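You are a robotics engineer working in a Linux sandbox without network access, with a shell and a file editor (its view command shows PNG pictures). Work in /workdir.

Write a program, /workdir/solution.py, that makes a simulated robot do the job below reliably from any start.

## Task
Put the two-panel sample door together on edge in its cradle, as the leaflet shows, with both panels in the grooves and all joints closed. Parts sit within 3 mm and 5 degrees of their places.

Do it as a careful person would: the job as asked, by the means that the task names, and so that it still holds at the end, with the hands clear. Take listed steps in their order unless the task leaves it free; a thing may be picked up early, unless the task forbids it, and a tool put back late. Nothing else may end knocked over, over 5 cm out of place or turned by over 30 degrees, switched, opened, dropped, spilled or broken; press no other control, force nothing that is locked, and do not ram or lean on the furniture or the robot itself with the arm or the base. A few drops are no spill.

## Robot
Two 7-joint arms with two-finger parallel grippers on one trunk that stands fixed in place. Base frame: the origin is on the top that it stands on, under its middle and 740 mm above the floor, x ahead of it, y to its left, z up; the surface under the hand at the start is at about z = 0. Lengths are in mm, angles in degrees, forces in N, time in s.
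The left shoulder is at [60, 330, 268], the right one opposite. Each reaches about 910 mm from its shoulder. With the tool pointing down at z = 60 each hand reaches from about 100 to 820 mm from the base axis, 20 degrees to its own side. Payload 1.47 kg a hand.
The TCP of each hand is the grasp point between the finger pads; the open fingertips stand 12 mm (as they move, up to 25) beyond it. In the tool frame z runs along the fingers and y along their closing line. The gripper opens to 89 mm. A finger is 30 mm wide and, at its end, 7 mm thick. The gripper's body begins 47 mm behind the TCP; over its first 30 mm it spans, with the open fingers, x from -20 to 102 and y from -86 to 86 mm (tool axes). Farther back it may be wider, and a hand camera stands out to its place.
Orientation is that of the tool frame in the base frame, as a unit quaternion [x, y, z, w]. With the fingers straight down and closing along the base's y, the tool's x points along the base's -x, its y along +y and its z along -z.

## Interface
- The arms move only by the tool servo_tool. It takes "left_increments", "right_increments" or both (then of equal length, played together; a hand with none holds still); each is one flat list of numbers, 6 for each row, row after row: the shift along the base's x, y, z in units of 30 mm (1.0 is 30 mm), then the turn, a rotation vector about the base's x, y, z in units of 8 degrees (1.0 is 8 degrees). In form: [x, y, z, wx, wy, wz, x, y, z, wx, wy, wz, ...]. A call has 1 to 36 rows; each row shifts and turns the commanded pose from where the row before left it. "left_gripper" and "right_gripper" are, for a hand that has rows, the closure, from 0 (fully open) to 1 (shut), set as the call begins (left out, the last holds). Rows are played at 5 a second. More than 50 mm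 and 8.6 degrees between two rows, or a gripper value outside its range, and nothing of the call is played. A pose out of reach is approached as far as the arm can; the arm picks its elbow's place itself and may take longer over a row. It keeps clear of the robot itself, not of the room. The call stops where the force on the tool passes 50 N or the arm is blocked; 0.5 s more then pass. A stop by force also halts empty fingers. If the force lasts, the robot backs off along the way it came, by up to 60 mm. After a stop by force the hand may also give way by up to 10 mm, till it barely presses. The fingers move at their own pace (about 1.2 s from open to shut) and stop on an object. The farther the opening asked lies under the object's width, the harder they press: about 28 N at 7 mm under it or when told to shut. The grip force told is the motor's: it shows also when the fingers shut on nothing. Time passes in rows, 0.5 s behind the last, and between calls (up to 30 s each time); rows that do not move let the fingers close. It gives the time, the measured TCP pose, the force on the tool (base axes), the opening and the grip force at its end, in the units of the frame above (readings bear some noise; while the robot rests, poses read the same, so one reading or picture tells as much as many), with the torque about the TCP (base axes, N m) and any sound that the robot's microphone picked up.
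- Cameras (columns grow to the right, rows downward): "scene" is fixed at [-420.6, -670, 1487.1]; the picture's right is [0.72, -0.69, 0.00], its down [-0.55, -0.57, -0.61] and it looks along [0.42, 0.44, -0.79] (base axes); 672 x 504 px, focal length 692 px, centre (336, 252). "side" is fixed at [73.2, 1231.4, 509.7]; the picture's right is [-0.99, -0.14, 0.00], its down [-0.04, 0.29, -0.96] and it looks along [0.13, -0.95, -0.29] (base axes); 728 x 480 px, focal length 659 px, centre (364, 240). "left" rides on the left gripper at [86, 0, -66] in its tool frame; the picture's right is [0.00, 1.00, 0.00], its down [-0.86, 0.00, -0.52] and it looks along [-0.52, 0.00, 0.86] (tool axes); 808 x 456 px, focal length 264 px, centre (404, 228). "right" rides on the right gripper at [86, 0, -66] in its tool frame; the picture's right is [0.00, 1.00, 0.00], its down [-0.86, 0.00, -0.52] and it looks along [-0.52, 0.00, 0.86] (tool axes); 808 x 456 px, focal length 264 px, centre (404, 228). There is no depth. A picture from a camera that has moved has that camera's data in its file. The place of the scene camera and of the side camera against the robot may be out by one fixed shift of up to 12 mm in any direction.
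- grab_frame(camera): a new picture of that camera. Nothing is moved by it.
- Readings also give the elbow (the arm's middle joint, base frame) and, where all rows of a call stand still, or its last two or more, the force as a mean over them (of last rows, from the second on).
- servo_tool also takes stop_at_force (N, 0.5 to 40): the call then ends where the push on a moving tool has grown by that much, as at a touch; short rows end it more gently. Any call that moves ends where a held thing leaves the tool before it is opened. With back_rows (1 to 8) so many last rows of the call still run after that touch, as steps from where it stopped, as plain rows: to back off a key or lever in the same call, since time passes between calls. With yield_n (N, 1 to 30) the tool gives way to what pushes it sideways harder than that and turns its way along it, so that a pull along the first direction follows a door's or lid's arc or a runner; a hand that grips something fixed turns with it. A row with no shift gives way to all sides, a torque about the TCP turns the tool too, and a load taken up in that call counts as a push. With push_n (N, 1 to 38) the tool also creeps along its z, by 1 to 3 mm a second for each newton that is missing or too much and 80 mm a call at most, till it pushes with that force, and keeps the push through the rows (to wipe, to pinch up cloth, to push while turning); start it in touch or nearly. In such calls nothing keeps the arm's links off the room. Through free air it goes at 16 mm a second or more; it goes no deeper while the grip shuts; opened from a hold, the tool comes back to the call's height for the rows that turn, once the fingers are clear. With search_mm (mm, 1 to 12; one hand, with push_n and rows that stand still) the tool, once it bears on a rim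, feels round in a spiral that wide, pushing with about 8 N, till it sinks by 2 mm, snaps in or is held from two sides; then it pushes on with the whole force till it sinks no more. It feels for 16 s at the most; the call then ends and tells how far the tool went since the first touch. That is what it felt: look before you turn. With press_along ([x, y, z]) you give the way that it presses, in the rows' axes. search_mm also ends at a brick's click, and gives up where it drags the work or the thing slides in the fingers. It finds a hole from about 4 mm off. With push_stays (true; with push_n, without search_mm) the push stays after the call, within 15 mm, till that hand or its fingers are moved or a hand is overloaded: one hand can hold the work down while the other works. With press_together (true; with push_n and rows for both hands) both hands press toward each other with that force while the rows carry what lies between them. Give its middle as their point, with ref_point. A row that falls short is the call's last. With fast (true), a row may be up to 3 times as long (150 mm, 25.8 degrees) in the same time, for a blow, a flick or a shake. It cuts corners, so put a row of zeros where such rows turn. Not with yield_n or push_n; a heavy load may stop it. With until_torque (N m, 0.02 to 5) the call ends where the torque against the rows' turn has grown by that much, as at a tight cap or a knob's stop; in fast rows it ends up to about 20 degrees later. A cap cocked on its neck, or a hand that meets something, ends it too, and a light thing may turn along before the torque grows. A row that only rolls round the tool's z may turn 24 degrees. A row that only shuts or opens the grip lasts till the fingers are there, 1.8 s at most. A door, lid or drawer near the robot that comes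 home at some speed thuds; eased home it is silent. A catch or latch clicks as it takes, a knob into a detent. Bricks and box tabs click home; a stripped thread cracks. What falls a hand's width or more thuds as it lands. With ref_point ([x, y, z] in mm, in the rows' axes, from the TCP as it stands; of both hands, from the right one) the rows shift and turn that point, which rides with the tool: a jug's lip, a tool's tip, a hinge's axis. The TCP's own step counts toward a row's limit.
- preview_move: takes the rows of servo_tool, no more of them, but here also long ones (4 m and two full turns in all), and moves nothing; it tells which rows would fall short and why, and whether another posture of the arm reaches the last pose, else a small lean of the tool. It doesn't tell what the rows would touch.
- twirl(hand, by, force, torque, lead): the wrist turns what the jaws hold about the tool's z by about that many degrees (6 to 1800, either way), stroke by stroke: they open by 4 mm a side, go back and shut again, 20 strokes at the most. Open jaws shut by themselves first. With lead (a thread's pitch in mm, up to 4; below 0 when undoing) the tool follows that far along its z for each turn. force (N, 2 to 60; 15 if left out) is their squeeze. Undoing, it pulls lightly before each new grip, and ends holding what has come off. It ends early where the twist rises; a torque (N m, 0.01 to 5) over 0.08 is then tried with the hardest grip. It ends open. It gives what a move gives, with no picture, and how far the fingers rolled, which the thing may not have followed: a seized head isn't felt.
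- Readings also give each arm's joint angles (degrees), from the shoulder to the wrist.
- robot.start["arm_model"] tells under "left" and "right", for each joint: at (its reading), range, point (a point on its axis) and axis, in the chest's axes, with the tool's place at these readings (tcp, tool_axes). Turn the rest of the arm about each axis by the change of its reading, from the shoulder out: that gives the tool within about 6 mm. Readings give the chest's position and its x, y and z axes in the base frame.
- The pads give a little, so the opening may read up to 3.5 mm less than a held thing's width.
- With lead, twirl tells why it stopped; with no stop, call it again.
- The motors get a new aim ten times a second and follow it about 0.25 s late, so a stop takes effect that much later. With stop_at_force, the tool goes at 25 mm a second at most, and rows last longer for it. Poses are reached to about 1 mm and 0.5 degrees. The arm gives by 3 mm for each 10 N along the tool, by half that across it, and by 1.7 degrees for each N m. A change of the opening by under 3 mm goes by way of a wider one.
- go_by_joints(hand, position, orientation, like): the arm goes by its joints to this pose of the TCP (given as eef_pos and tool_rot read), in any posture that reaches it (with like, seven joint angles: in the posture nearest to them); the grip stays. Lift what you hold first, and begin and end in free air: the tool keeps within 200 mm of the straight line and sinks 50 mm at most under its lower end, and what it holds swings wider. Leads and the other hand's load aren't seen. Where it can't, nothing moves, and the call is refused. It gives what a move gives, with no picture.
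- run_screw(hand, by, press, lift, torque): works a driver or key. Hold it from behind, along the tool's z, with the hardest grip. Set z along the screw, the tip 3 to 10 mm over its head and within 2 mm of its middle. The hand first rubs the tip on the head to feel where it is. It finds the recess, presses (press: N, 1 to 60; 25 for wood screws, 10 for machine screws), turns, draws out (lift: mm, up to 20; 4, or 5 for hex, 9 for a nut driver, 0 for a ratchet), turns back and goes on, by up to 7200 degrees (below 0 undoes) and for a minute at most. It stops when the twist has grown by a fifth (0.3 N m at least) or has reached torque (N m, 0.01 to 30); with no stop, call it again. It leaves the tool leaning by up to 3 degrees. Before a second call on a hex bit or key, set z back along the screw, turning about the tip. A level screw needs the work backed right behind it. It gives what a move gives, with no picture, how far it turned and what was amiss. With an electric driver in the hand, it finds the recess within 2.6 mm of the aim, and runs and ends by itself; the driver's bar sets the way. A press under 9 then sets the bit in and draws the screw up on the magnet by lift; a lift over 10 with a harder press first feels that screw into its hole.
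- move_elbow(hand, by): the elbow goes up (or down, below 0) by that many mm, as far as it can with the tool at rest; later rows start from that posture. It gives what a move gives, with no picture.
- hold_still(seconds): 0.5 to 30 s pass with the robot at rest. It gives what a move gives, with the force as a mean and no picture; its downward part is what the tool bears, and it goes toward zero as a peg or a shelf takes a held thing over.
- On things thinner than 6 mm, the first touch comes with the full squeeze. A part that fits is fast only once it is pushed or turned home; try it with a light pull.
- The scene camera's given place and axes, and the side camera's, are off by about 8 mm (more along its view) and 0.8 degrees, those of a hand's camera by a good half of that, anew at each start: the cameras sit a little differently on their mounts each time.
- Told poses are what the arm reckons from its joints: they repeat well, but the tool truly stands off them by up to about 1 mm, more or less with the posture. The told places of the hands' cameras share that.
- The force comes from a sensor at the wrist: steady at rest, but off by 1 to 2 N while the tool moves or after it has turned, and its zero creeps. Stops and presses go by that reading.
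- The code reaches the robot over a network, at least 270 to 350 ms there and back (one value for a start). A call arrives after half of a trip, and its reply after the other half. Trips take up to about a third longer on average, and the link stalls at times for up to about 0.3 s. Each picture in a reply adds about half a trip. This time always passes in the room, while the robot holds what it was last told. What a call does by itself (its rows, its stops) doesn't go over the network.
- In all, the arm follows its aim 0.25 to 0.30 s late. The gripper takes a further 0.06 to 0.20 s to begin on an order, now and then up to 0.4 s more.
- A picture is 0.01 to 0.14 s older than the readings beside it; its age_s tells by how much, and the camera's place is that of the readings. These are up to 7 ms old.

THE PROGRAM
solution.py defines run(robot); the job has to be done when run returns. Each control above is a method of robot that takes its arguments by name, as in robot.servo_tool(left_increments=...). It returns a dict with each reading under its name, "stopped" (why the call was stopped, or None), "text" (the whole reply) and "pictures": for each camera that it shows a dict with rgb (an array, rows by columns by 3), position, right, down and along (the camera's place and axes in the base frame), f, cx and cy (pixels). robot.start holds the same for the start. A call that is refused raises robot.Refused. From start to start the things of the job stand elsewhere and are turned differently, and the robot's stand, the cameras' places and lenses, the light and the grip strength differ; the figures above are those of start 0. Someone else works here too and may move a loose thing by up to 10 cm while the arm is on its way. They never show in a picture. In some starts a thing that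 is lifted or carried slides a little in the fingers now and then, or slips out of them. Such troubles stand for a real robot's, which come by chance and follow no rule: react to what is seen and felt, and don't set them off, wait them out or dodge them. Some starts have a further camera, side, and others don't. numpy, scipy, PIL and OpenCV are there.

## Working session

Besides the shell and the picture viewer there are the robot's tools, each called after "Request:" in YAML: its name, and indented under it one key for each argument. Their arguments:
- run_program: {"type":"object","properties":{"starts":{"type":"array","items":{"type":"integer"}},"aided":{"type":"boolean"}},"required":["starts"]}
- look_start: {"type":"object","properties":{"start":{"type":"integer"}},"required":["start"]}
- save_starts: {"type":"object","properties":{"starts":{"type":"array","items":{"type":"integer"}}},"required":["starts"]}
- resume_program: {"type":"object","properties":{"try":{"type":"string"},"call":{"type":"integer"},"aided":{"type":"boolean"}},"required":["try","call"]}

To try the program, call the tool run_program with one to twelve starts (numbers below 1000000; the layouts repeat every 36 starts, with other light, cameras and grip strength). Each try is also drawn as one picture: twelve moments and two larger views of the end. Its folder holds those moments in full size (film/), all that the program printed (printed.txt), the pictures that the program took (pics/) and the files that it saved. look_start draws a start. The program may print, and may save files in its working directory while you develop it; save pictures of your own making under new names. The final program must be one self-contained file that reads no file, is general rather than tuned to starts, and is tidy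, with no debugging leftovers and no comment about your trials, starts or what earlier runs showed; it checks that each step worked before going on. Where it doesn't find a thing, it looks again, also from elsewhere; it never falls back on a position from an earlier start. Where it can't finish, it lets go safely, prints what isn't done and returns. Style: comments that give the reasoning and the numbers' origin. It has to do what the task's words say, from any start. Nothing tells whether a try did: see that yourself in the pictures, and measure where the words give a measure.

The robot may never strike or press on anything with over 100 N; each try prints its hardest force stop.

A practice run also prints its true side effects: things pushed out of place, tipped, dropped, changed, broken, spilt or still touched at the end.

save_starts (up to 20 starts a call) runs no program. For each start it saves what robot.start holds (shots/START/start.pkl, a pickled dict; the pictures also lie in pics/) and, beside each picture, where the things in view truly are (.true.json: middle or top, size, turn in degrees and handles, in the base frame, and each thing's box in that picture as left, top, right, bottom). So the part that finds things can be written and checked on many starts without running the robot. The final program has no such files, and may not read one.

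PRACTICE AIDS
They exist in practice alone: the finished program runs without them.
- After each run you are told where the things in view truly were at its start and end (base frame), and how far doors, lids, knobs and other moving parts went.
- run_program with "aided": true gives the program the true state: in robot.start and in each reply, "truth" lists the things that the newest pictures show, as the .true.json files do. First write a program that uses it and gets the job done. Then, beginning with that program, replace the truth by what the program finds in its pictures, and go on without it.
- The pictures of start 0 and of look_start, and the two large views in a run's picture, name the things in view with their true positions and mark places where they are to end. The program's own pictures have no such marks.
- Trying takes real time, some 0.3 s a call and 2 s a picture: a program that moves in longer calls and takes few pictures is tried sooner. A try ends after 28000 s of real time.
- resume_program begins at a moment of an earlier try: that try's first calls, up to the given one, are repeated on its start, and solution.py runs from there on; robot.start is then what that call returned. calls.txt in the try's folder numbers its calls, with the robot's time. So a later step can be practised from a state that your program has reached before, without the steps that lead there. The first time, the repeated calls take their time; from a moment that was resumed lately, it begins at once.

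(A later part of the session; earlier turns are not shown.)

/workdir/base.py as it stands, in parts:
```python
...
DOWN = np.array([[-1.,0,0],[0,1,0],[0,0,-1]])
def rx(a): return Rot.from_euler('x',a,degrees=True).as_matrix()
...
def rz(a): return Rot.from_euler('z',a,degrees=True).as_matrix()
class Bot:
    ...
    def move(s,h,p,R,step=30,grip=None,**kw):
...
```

View /workdir/v/a.png

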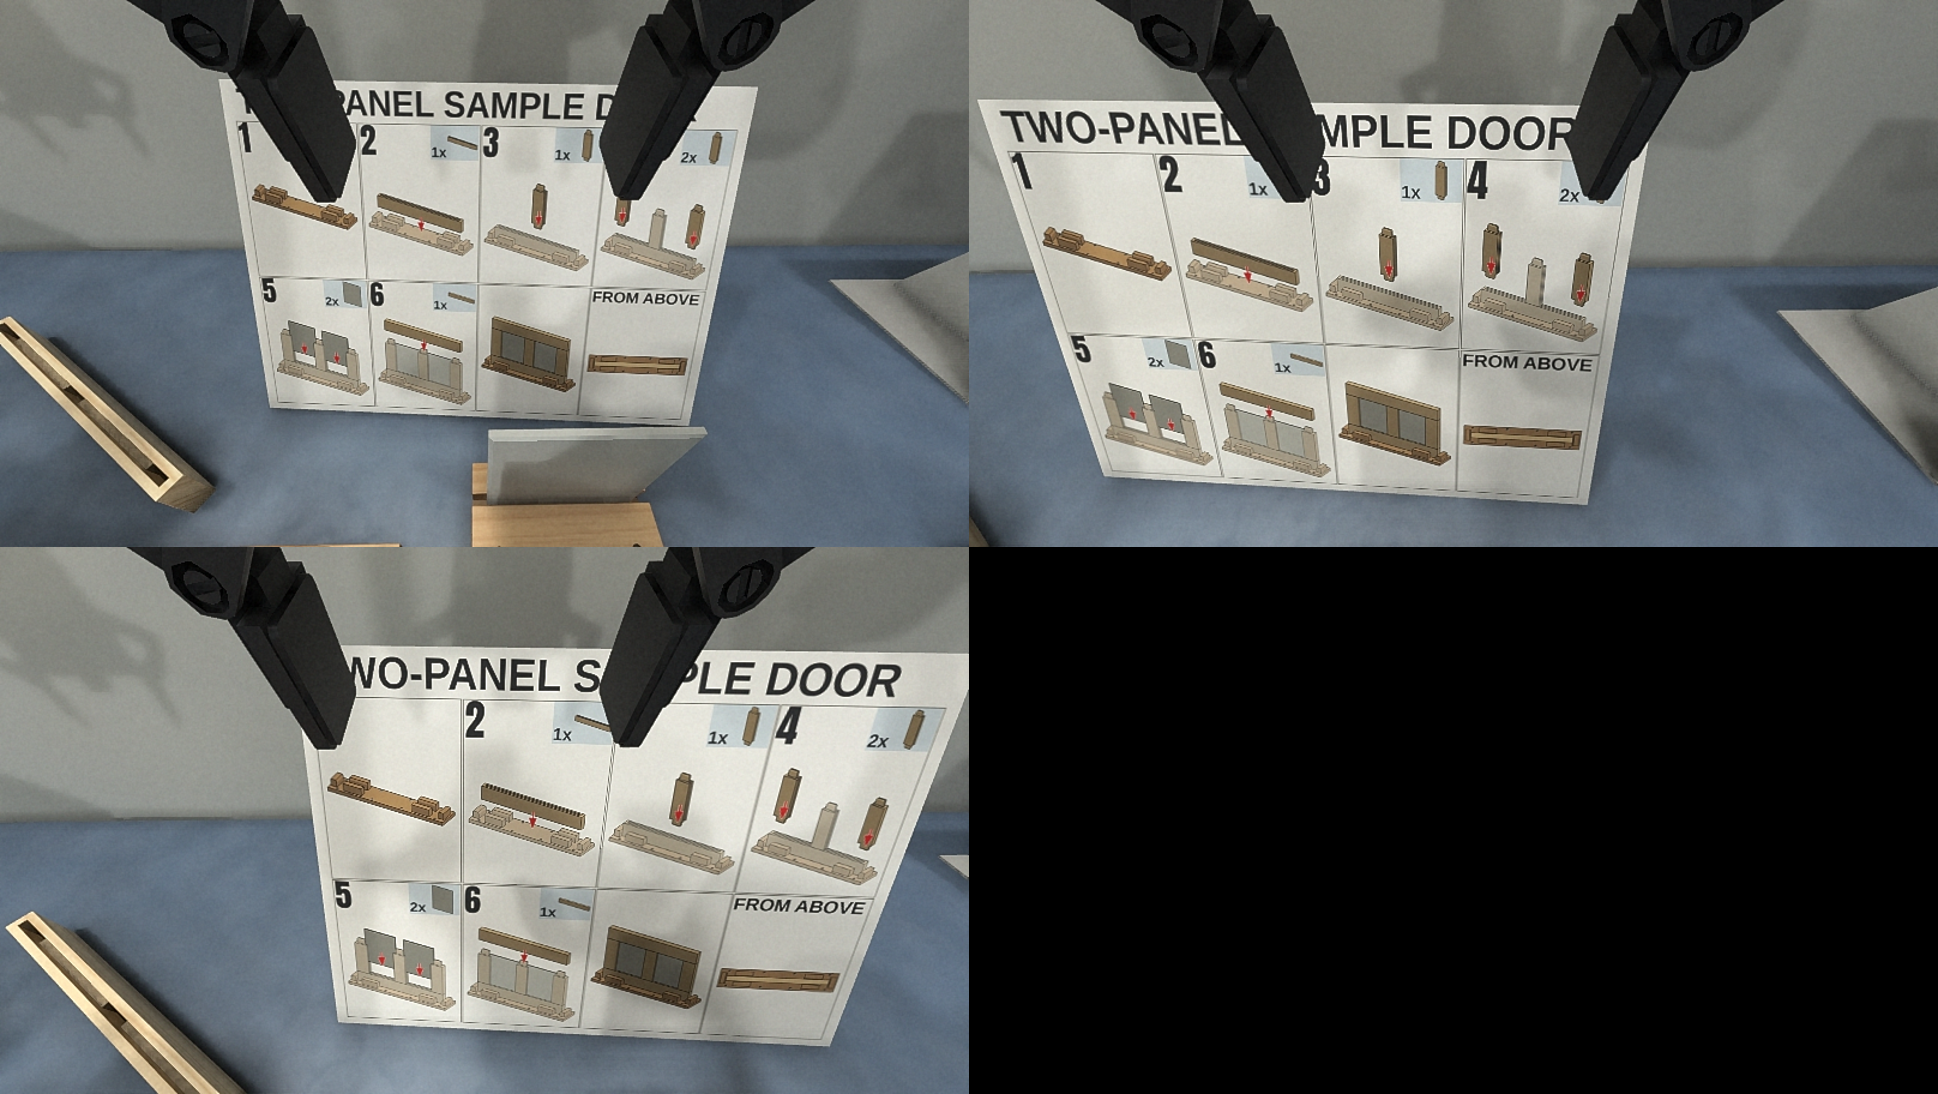

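View /workdir/v/b.png

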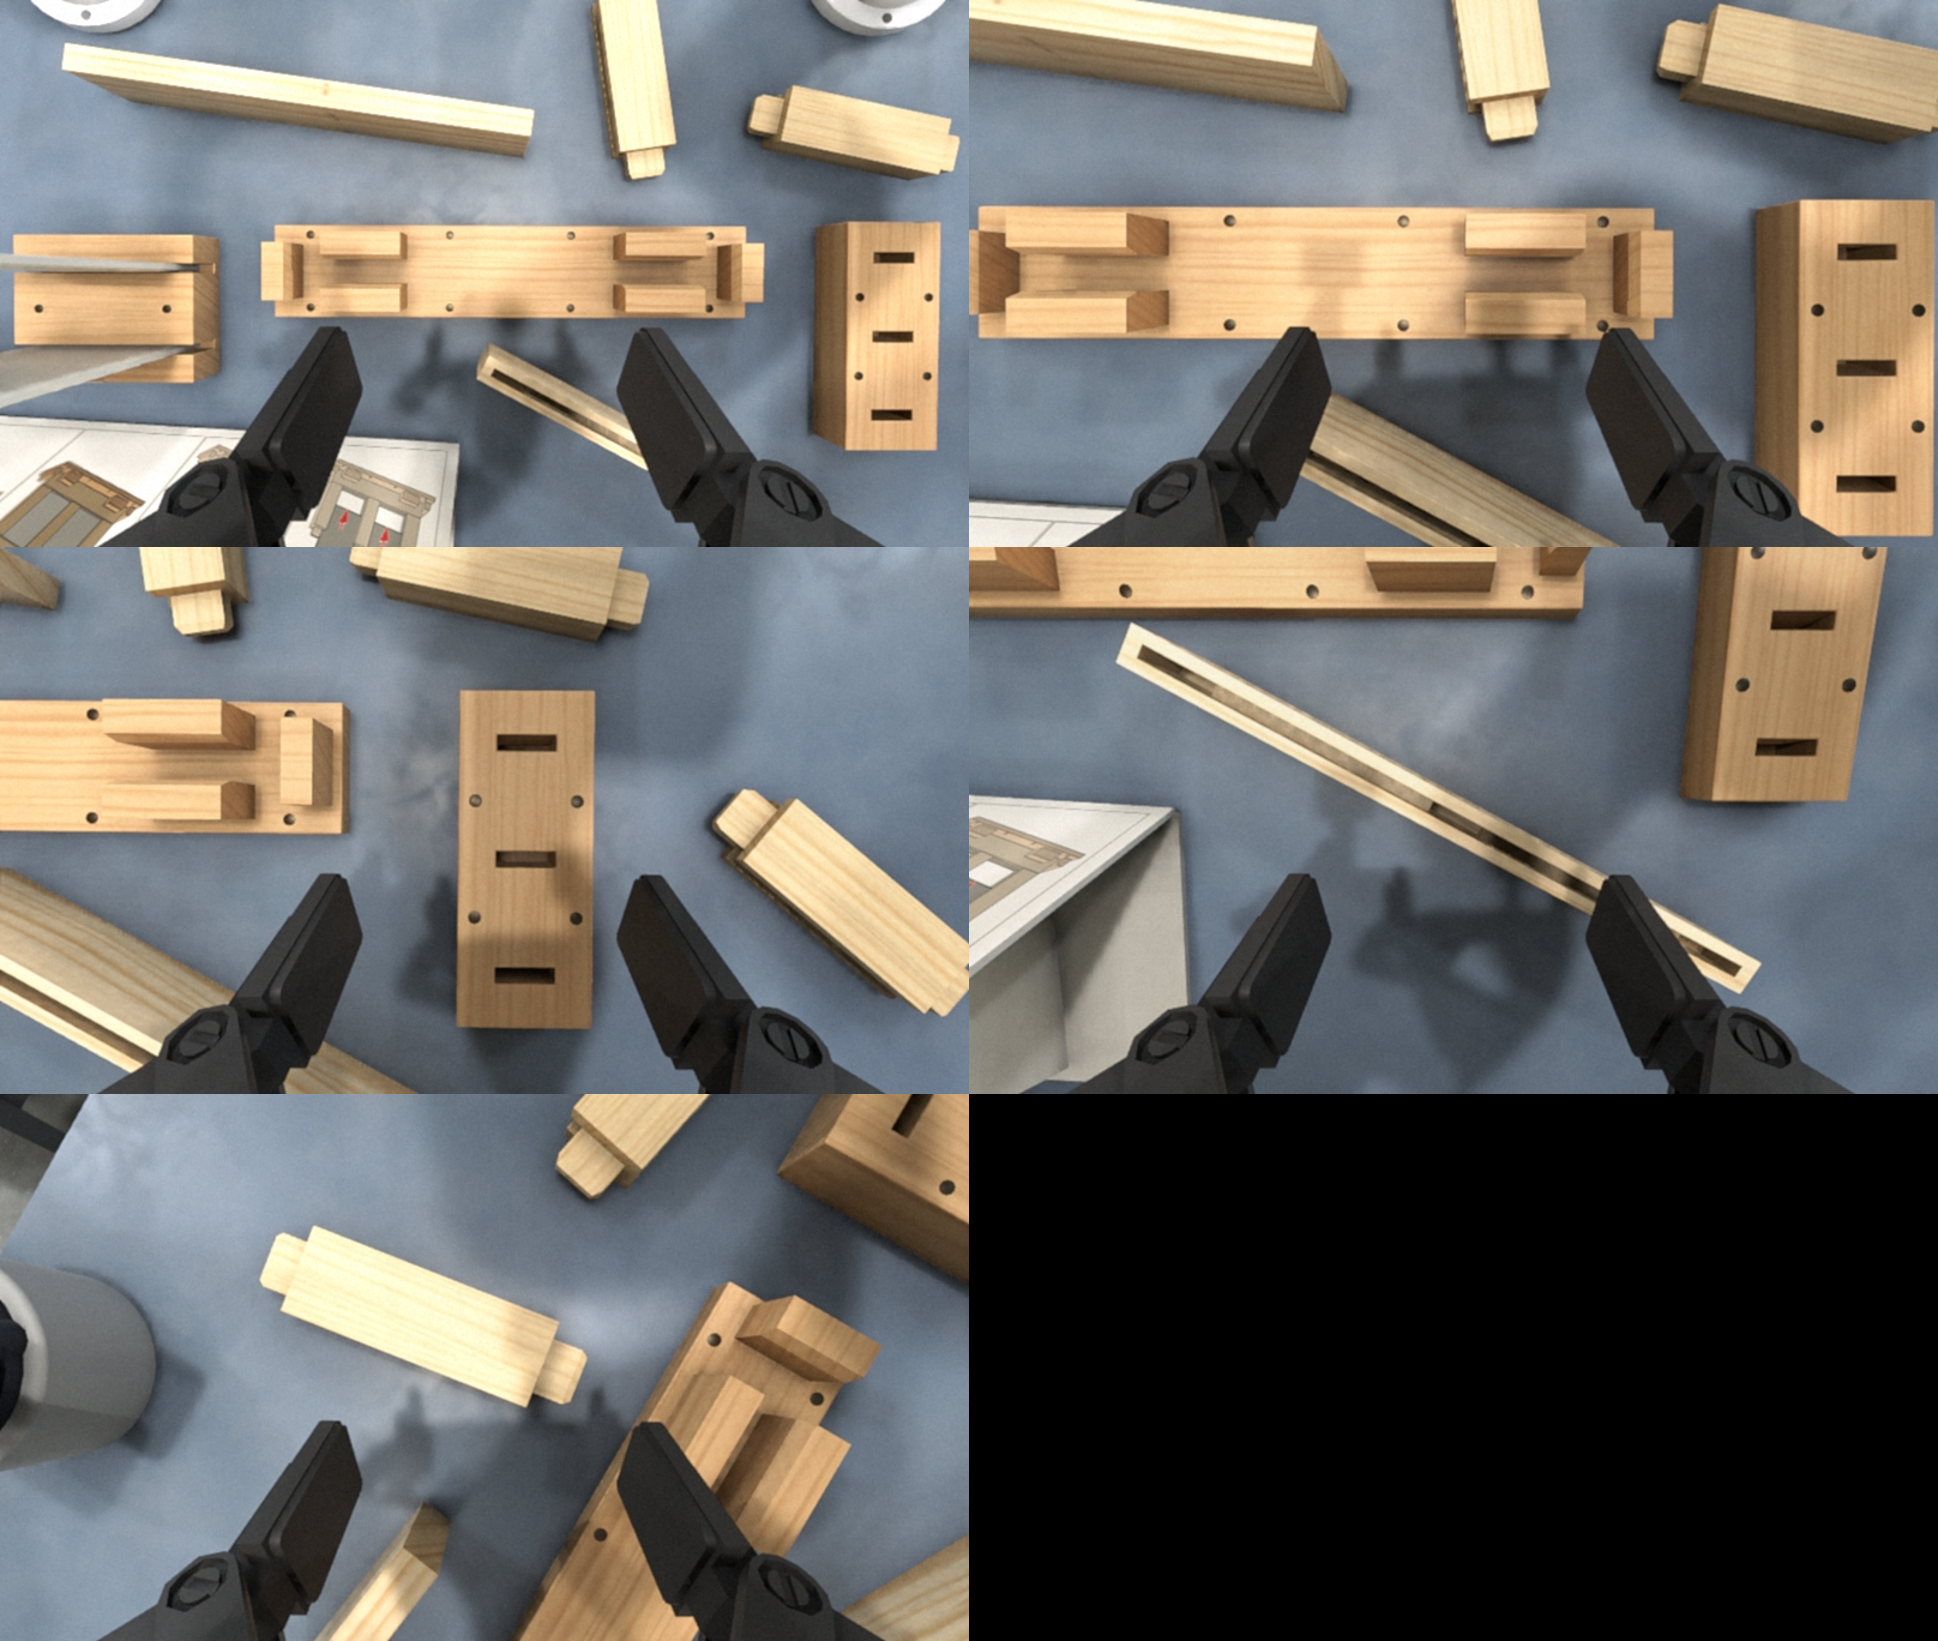

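```bash
cd /workdir; cat > kin.py <<'EOF'
import numpy as np
from scipy.spatial.transform import Rotation as Rot

def turn_about(axis, angle):
    axis = np.asarray(axis, float)
    k = np.array([[0, -axis[2], axis[1]], [axis[2], 0, -axis[0]], [-axis[1], axis[0], 0]])
    angle = np.asarray(angle, float)[..., None, None]
    return np.eye(3) + np.sin(angle) * k + (1 - np.cos(angle)) * (k @ k)

class Arm:
    def __init__(s, model, chest):
        s.range = np.radians(model['range'])
        at = np.radians(model['at'])
        pts = np.array(model['point']) + chest
        ax = np.array(model['axis']); ax /= np.linalg.norm(ax, axis=1)[:, None]
        tcp = np.array(model['tcp']) + chest; Rt = np.array(model['tool_axes']).T
        for i in range(7):
            R = turn_about(ax[i], -at[i])
            pts[i+1:] = (pts[i+1:] - pts[i]) @ R.T + pts[i]
            ax[i+1:] = ax[i+1:] @ R.T
            tcp = R @ (tcp - pts[i]) + pts[i]; Rt = R @ Rt
        s.pts, s.ax, s.tcp, s.Rt = pts, ax, tcp, Rt
    def fk(s, q):
        q=np.radians(q); R=np.eye(3); t=np.zeros(3); P=[];A=[]
        for i in range(7):
            P.append(R@s.pts[i]+t); A.append(R@s.ax[i])
            Ri=turn_about(s.ax[i],q[i]); t=t+R@(s.pts[i]-Ri@s.pts[i]); R=R@Ri
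        return R@s.tcp+t, R@s.Rt, np.array(P), np.array(A)
EOF
python3 -c "
import pickle
from kin import *
np.set_printoptions(precision=3,suppress=True)
for s in (3,0):
  d=pickle.load(open(f'shots/{s}/start.pkl','rb'))
  for h in ('left','right'):
    a=Arm(d['arm_model'][h],np.array(d['chest position']))
    print(h); print(np.c_[a.pts,a.ax]); print(a.tcp); print(a.Rt)
for s in range(36):
  d=pickle.load(open(f'shots/{s}/start.pkl','rb'))
  print(s,d['left_joint angles'],d['right_joint angles'])
for h,st,g in pickle.load(open('runs/003_start3/shots.pkl','rb')):
    a=Arm(d['arm_model'][h],np.array(d['chest position']))
    p=g['pictures'][h]
    R=Rot.from_quat(st[h+'_tool_rot']).as_matrix()
    print(st[h+'_joint angles'],a.fk(st[h+'_joint angles'])[0]-st[h+'_eef_pos'], R.T@(p['position']-st[h+'_eef_pos']), R.T@p['along'], p['position'])
print(st[h+'_tool_rot'],repr(p['along'][0]), repr(p['position'][0]))
"
```

```text
left
[[  60.     330.     268.1      0.       0.      -1.   ]
 [  60.     330.     268.1      0.       1.       0.   ]
 [  60.083  330.028  561.111   -0.       0.      -1.   ]
 [ 112.53   330.004  561.093    0.       1.       0.   ]
 [  34.986  330.039  903.576   -0.       0.      -1.   ]
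 [  34.986  330.039  903.576    0.       1.       0.   ]
 [ -41.079  330.024 1000.61    -0.       0.      -1.   ]]
[ -41.153  329.94  1150.411]
[[-1. -0.  0.]
 [ 0. -1. -0.]
 [ 0. -0.  1.]]
right
[[  60.    -330.     268.1      0.       0.       1.   ]
 [  60.    -330.     268.1     -0.       1.       0.   ]
 [  60.003 -330.024  561.182    0.       0.       1.   ]
 [ 112.548 -330.008  561.149    0.       1.       0.   ]
 [  35.096 -330.002  903.667    0.      -0.       1.   ]
 [  35.096 -330.002  903.667    0.       1.       0.   ]
 [ -40.867 -330.036 1000.716    0.       0.       1.   ]]
[ -40.831 -330.033 1150.416]
[[-1. -0.  0.]
 [ 0. -1.  0.]
 [ 0.  0.  1.]]
left
[[  59.8    330.1    268.2      0.       0.      -1.   ]
 [  59.8    330.1    268.2     -0.       1.       0.   ]
 [  59.787  330.091  561.253    0.      -0.      -1.   ]
 [ 112.282  330.084  561.278   -0.       1.      -0.   ]
 [  34.783  330.085  903.782    0.       0.      -1.   ]
 [  34.783  330.085  903.782   -0.       1.      -0.   ]
 [ -41.244  330.139 1000.73     0.      -0.      -1.   ]]
[ -41.213  330.213 1150.53 ]
[[-1.  0. -0.]
 [-0. -1.  0.]
 [-0.  0.  1.]]
right
[[  59.8   -329.9    268.2      0.       0.       1.   ]
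 [  59.8   -329.9    268.2      0.       1.       0.   ]
 [  59.873 -329.907  561.195    0.       0.       1.   ]
 [ 112.382 -329.915  561.218    0.       1.       0.   ]
 [  34.859 -329.839  903.707    0.       0.       1.   ]
 [  34.859 -329.839  903.707    0.       1.      -0.   ]
 [ -41.108 -329.892 1000.683   -0.       0.       1.   ]]
[ -41.063 -329.924 1150.484]
[[-1. -0. -0.]
 [ 0. -1.  0.]
 [-0.  0.  1.]]
0 [-65.1, -21.4, 40.3, 127.3, 14.6, 69.9, 148.2] [-55.8, -30.6, 46.6, 130.1, 22.8, 73.3, 159.7]
1 [42.6, -36.3, -23.2, 125.8, -13.5, 88.2, -156.2] [28.6, 9.5, 12.3, 96.9, -2.1, 73.9, -138.6]
2 [60.6, -33.1, -23.9, 126.1, -12.8, 84.8, -138.6] [-74.5, 46.4, 94.8, 110.3, -47.2, 79.4, -146.3]
3 [81.4, -48.0, -44.9, 125.0, -31.8, 92.6, -133.9] [37.2, -11.8, 1.4, 120.6, 0.3, 71.2, -141.6]
4 [26.6, 8.7, 14.0, 85.7, -2.1, 85.8, -139.3] [-70.4, -24.7, 42.2, 112.7, 16.4, 86.2, 147.9]
5 [37.7, -22.4, -16.3, 126.4, -6.4, 75.3, -155.8] [82.3, -25.0, -51.6, 126.2, -20.5, 71.1, -139.6]
6 [60.8, -21.6, -22.5, 122.9, -8.2, 77.3, -138.2] [79.4, -33.4, -45.9, 120.9, -23.3, 84.4, -138.9]
7 [47.6, -39.5, -16.3, 127.3, -10.2, 91.0, -145.3] [51.1, -18.7, -13.9, 122.1, -4.6, 76.1, -140.8]
8 [71.8, -46.9, -39.4, 125.4, -27.7, 93.7, -139.4] [26.4, 8.6, 14.2, 96.5, -2.2, 75.2, -139.1]
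9 [-71.7, -20.6, 39.8, 123.1, 13.7, 73.3, 142.3] [29.0, 9.6, 12.2, 86.7, -2.0, 83.9, -138.7]
10 [-85.8, -14.2, -2.9, 127.2, -0.7, 66.9, 91.8] [47.3, 8.0, 4.3, 89.6, -0.6, 82.4, -128.2]
11 [61.1, -23.5, -22.4, 119.0, -8.8, 83.0, -138.5] [81.1, -29.1, -49.5, 125.3, -22.5, 75.9, -138.9]
12 [-71.6, -14.8, -0.1, 124.5, 0.0, 70.3, 108.4] [27.0, 8.8, 13.7, 97.6, -2.2, 73.8, -138.9]
13 [-81.4, -14.2, 60.0, 109.3, 12.5, 78.1, 155.2] [38.0, -11.1, 1.1, 108.9, 0.2, 82.2, -141.0]
14 [38.2, -16.8, -15.2, 129.1, -4.8, 67.2, -154.5] [75.7, -39.1, -43.4, 124.3, -25.8, 86.6, -139.0]
15 [-87.2, -14.8, -1.4, 110.3, -0.3, 84.4, 91.5] [44.3, 4.1, 4.8, 97.0, -0.3, 78.8, -130.8]
16 [60.9, -22.3, -22.0, 118.5, -8.3, 82.3, -138.5] [79.3, -33.9, -46.3, 122.4, -24.0, 83.0, -138.6]
17 [61.3, -29.5, -23.4, 120.4, -11.3, 87.1, -138.7] [75.8, -38.7, -43.2, 123.4, -25.4, 87.2, -139.1]
18 [39.0, -16.1, -14.5, 123.3, -4.3, 72.4, -153.7] [82.9, -22.2, -51.3, 123.2, -18.0, 72.0, -140.4]
19 [27.8, -26.3, -20.4, 131.3, -9.2, 73.6, -168.0] [48.2, -17.1, -10.9, 123.5, -3.3, 73.3, -141.3]
20 [-68.0, -22.9, 39.5, 121.9, 14.9, 76.6, 145.7] [29.7, 9.2, 11.2, 95.5, -1.8, 75.5, -138.9]
21 [-43.4, -43.1, 21.8, 130.7, 14.6, 90.3, 152.9] [53.2, 3.1, -5.0, 94.7, 0.1, 82.2, -131.9]
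22 [71.2, -40.7, -42.9, 130.8, -26.6, 82.4, -140.1] [60.1, -27.9, -22.8, 123.9, -10.6, 82.3, -138.9]
23 [27.2, -5.2, 2.5, 116.0, 0.3, 69.2, -150.4] [73.2, -43.2, -41.6, 126.2, -27.1, 89.0, -139.2]
24 [-62.4, -23.4, 28.2, 124.4, 11.1, 76.7, 141.2] [44.8, 3.8, 4.1, 96.6, -0.2, 79.7, -131.1]
25 [-70.2, -15.1, -1.2, 113.1, -0.3, 81.9, 108.7] [35.3, 11.9, 7.1, 82.7, -1.5, 85.5, -137.7]
26 [61.2, -24.0, -23.2, 124.5, -9.4, 77.7, -138.2] [59.9, -36.9, -23.3, 124.9, -13.7, 89.7, -139.1]
27 [37.7, -21.8, -15.7, 123.2, -5.9, 77.9, -155.7] [61.1, -20.8, -21.8, 116.9, -7.7, 82.6, -138.4]
28 [-86.8, -15.1, -1.8, 115.2, -0.5, 80.0, 91.6] [41.0, 18.9, 6.4, 82.9, -2.0, 78.3, -132.5]
29 [61.1, -23.7, -22.6, 120.7, -9.0, 81.5, -138.5] [60.9, -34.1, -24.3, 127.5, -13.5, 84.2, -138.3]
30 [40.8, -20.5, -5.9, 119.4, -2.1, 81.0, -144.5] [104.5, -33.6, -91.0, 111.6, -35.7, 71.5, -153.9]
31 [46.6, -12.4, -7.1, 113.4, -1.6, 79.0, -140.0] [74.0, -44.0, -39.8, 121.2, -26.6, 94.8, -139.3]
32 [-48.3, -18.1, 22.1, 124.9, 7.1, 72.1, 150.6] [36.4, 13.2, 7.1, 94.0, -1.8, 72.9, -136.3]
33 [-86.9, -15.2, -1.7, 114.8, -0.5, 80.4, 91.6] [45.4, 4.5, 3.9, 101.9, -0.3, 73.7, -130.7]
34 [44.7, -17.9, -8.1, 121.0, -2.5, 76.8, -142.5] [79.0, -34.0, -45.7, 121.5, -23.7, 84.3, -138.8]
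35 [62.7, -36.9, -25.2, 125.9, -14.9, 88.3, -137.5] [30.3, -4.6, 0.0, 115.0, 0.0, 69.6, -149.8]
[27.8, -30.8, -9.5, 139.3, -12.1, 57.3, -155.5] [-0.263 -0.004 -0.057] [ 87.141  -0.906 -65.386] [-0.52   0.004  0.854] [ 329.3 -237.2  329.2]
[26.2, -19.6, -23.6, 129.5, -9.8, 55.0, -172.8] [0.134 0.342 0.322] [ 86.881   0.306 -65.997] [-0.52  -0.002  0.854] [ 399.6 -331.4  329.3]
[34.0, -10.6, -8.6, 122.2, -9.3, 55.8, -149.9] [ 0.051 -0.352  0.167] [ 86.483  -0.764 -65.71 ] [-0.514  0.003  0.858] [ 398.7 -149.7  330. ]
[162.3, -35.4, -112.0, 104.0, -8.8, 82.6, -125.2] [-0.334  0.112 -0.003] [ 87.034   0.618 -66.73 ] [-0.521 -0.     0.854] [319.2   0.6 280.6]
[147.4, -32.5, -113.3, 121.3, -11.8, 72.0, -136.2] [0.55  0.297 0.167] [ 87.121   0.2   -66.591] [-0.518  0.004  0.855] [319.8 100.8 201.4]
[119.7, -24.0, -113.0, 126.5, -16.1, 76.5, -160.5] [ 0.229  0.166 -0.081] [ 86.847  -0.343 -66.523] [-0.518  0.004  0.856] [349.3 301.  201.1]
[153.3, -43.0, -122.5, 98.4, -23.7, 80.3, -141.3] [0.246 0.22  0.315] [ 86.99    0.5   -66.555] [-0.52   0.001  0.854] [449.2 148.2 201. ]
[158.7, -36.6, -98.2, 134.4, -31.7, 78.5, -153.9] [0.016 0.021 0.207] [ 86.432  -0.718 -67.136] [-0.517  0.001  0.856] [200.4 120.9 180.9]
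[0.485, 0.833, 0.132, -0.233] np.float64(-0.0039) np.float64(200.4)
```

```bash
cd /workdir; cat > kin.py <<'EOF'
import numpy as np
from scipy.spatial.transform import Rotation as Rot

def turn(axis, degrees):
    axis = np.asarray(axis, float)
    k = np.array([[0, -axis[2], axis[1]], [axis[2], 0, -axis[0]], [-axis[1], axis[0], 0]])
    a = np.radians(np.asarray(degrees, float))[..., None, None]
    return np.eye(3) + np.sin(a) * k + (1 - np.cos(a)) * (k @ k)
EX,EY,EZ=np.eye(3)
UPPER=np.array([52.5,0,293.]); FORE=np.array([-77.5,0,342.5]); HAND=np.array([-76,0,246.8])
LIM=np.array([[-175.0, 175.0], [-116.0, 118.0], [-175.0, 175.0], [-3.0, 181.0], [-175.0, 175.0], [-95.0, 178.0], [-175.0, 175.0]])
def wrap(a): return (a+180)%360-180
def T(R): return np.swapaxes(R,-1,-2)
class Arm:
    def __init__(s,h):
        s.S=np.array([60,330. if h=='left' else -330.,268.]); s.sign=np.array([-1,1,-1,1,-1,1,-1.]) if h=='left' else np.ones(7)
    def fk(s,q):
        q=np.asarray(q,float)*s.sign
        R3=turn(EZ,q[...,0])@turn(EY,q[...,1])@turn(EZ,q[...,2])
        R4=R3@turn(EY,q[...,3]); R6=R4@turn(EZ,q[...,4])@turn(EY,q[...,5])
        E=s.S+R3@UPPER; W=E+R4@FORE
        return W+R6@HAND, R6@turn(EZ,q[...,6]+180),E,W
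    def ik(s,p,R,step=3):
        q7=np.arange(-174,175,step)
        R6=R@turn(EZ,180-q7); d=p-R6@HAND-s.S
        c=((d*d).sum(1)-UPPER@UPPER-FORE@FORE)/(2*np.linalg.norm(UPPER)*np.linalg.norm(FORE))
        ok=np.abs(c)<1; q7,R6,d,c=q7[ok],R6[ok],d[ok],c[ok]
        q4=np.degrees(np.arccos(c)+np.arctan2(UPPER[0],UPPER[2])-np.arctan2(FORE[0],FORE[2]))
        d4=turn(EY,-q4)@UPPER+FORE; d6=np.einsum('nij,ni->nj',R6,d)
        c=d4[:,2]/np.hypot(d6[:,0],d6[:,2]); ok=np.abs(c)<1
        q7,R6,q4,d4,d6,c=[a[ok] for a in (q7,R6,q4,d4,d6,c)]
        out=[]
        for sg in (1,-1):
            q6=wrap(np.degrees(sg*np.arccos(c)-np.arctan2(d6[:,0],d6[:,2])))
            m=np.einsum('nij,nj->ni',turn(EY,q6),d6)
            q5=wrap(np.degrees(np.arctan2(d4[:,1],d4[:,0])-np.arctan2(m[:,1],m[:,0])))
            R3=R6@turn(EY,-q6)@turn(EZ,-q5)@turn(EY,-q4)
            q2=np.degrees(np.arccos(np.clip(R3[:,2,2],-1,1)))
            q1=np.degrees(np.arctan2(R3[:,1,2],R3[:,0,2])); q3=np.degrees(np.arctan2(R3[:,2,1],-R3[:,2,0]))
            out+= [np.c_[q1,q2,q3,q4,q5,q6,q7],np.c_[wrap(q1+180),-q2,wrap(q3+180),q4,q5,q6,q7]]
        q=np.concatenate(out)*s.sign
        return q[((q>LIM[:,0])&(q<LIM[:,1])).all(1)]
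EOF
python3 -c "
from kin import *
np.set_printoptions(precision=1,suppress=True,linewidth=200)
a=Arm('left'); p,R,E,W=a.fk([81.4, -48.0, -44.9, 125.0, -31.8, 92.6, -133.9]); print(p,R,E)
q=a.ik(p,R,20); print(np.c_[q,a.fk(q)[0],a.fk(q)[2]][:20])
"
cat base.py kin.py > solution.py; cat >> solution.py <<'EOF'
def run(robot):
    import os,sys
    np.set_printoptions(precision=1,suppress=True,linewidth=200)
    b=Bot(robot); A={h:Arm(h) for h in ('left','right')}
    def show(tag,h='left'): print(tag,'t',b.st['t'],b.st['stopped'],b.st[h+'_eef_pos'],b.st[h+'_joint angles'],b.st[h+'_elbow'],b.st[h+'_wrist_force'],'real %.1f'%(time.time()-t0))
    def goj(h,q):
        p,R,_,_=A[h].fk(q)
        try:
            b.st=robot.go_by_joints(hand=h,position=[float(x) for x in p],orientation=[float(x) for x in Rot.from_matrix(R).as_quat()],like=[float(x) for x in q])
            print('want',np.array(q),p); show('goj',h); print([l for l in b.st['text'].split('\n') if not l.startswith(('left','right','chest'))])
        except robot.Refused as e: print('refused',p,e)
    t0=time.time()
    print(robot.preview_move(left_increments=[1,0,0,0,0,0]*3+[20,0,0,0,0,0]))
    print(robot.preview_move(left_increments=[1,0,0,0,0,0]*3))
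    print(robot.preview_move(left_increments=[0,0,0,0,0,10]*3))
    print(robot.preview_move(left_increments=[0,0,0,0,0,-10]*3))
    p=np.array([400,330,300.]); R=rz(180)@DOWN
    q=A['left'].ik(p,R); E=A['left'].fk(q)[2]
    q0=q[np.argmin(np.abs(q).sum(1))]
    goj('left',q0)
    b.st=robot.servo_tool(left_increments=[0]*60); show('zero')
    b.move('left',p+[0,0,-100],R); show('down')
    b.move('left',p+[0,100,-100],R); show('y')
    b.move('left',p+[100,100,-100],R); show('x')
    b.move('left',p+[100,100,-100],rz(60)@R); show('rz')
    b.move('left',p+[100,100,-100],rx(30)@rz(60)@R); show('rx')
    b.move('left',p,R); show('back')
    q1=q[np.argmin(np.abs(q).sum(1)+10*np.abs(q[:,6]-40))]
    goj('left',q1)
    b.st=robot.servo_tool(left_increments=[0]*60); show('zero')
    b.move('left',p+[0,0,-100],R); show('down')
    b.move('left',p+[0,0,0],R,step=5); show('up slow')
    b.st=robot.hold_still(seconds=0.5); show('hold')
    b.st=robot.hold_still(seconds=0.5); show('hold')
    # a target inside the leaflet: is it refused?
    q=A['right'].ik(np.array([400,-330,400.]),R); goj('right',q[np.argmin(np.abs(q).sum(1))])
    print(robot.preview_move(right_increments=[5,0,-8,0,0,0]))
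    t=time.time(); robot.grab_frame(camera='right'); print('grab',time.time()-t)
    t=time.time(); robot.grab_frame(camera='scene'); print('grab',time.time()-t)
    print(os.cpu_count())
    t=time.time(); x=np.random.rand(1000,1000); [np.sin(x) for i in range(50)]; print('cpu',time.time()-t)
EOF
python3 -c "
import time,numpy as np
t=time.time(); x=np.random.rand(1000,1000); [np.sin(x) for i in range(50)]; print('cpu',time.time()-t)"
```

```text
[385.9 255.8 327.2] [[-1. -0.  0.]
 [-0.  1. -0.]
 [-0. -0. -1.]] [ 67.8 526.2 491.7]
[[ -57.6   37.8  107.5  102.7  144.1  -90.2   54.   385.9  255.8  327.2  191.9  444.2  509.2]
 [ -65.    18.6   95.9  100.2  161.3  -82.1   34.   385.9  255.8  327.2  144.6  387.7  547.5]
 [  91.1   16.6  -94.5  100.  -163.2  -81.6   -6.   385.9  255.8  327.2  110.8  249.1  549.9]
 [  84.3   35.6 -106.3  102.3 -145.9  -89.   -26.   385.9  255.8  327.2  126.   177.2  514.8]
 [ 122.4  -37.8  -72.5  102.7  144.1  -90.2   54.   385.9  255.8  327.2  191.9  444.2  509.2]
 [ 115.   -18.6  -84.1  100.2  161.3  -82.1   34.   385.9  255.8  327.2  144.6  387.7  547.5]
 [ -88.9  -16.6   85.5  100.  -163.2  -81.6   -6.   385.9  255.8  327.2  110.8  249.1  549.9]
 [ -95.7  -35.6   73.7  102.3 -145.9  -89.   -26.   385.9  255.8  327.2  126.   177.2  514.8]
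 [ 148.1   35.5 -147.4  126.6   18.3   84.5  174.   385.9  255.8  327.2  -38.8  235.2  532.3]
 [ 116.2   54.3 -132.9  124.2   36.9   97.3  154.   385.9  255.8  327.2   -1.3  118.3  468.1]
 [  89.2   79.5 -135.6  120.5   53.4  120.8  134.   385.9  255.8  327.2  100.5   49.3  358.3]
 [  58.1  101.2 -153.8  115.9   64.4  151.1  114.   385.9  255.8  327.2  236.3   90.4  257.4]
 [  32.9  107.5 -173.2  111.1   63.3  172.6   94.   385.9  255.8  327.2  311.3  175.1  229.6]
 [  -5.5  107.5  174.5  110.6  -62.4  174.   -66.   385.9  255.8  327.2  354.3  353.1  229.5]
 [ -29.   102.6  156.3  115.4  -65.   154.3  -86.   385.9  255.8  327.2  329.5  455.3  251. ]
 [ -60.4   82.3  136.9  120.   -55.   124.  -106.   385.9  255.8  327.2  232.1  560.3  345.2]
 [ -87.6   56.8  132.4  123.8  -38.9   99.3 -126.   385.9  255.8  327.2  108.2  553.9  458.2]
 [-118.4   37.   144.8  126.4  -20.5   85.4 -146.   385.9  255.8  327.2   19.1  469.5  527.7]
 [ -31.9  -35.5   32.6  126.6   18.3   84.5  174.   385.9  255.8  327.2  -38.8  235.2  532.3]
 [ -63.8  -54.3   47.1  124.2   36.9   97.3  154.   385.9  255.8  327.2   -1.3  118.3  468.1]]
cpu 0.7983808517456055
```

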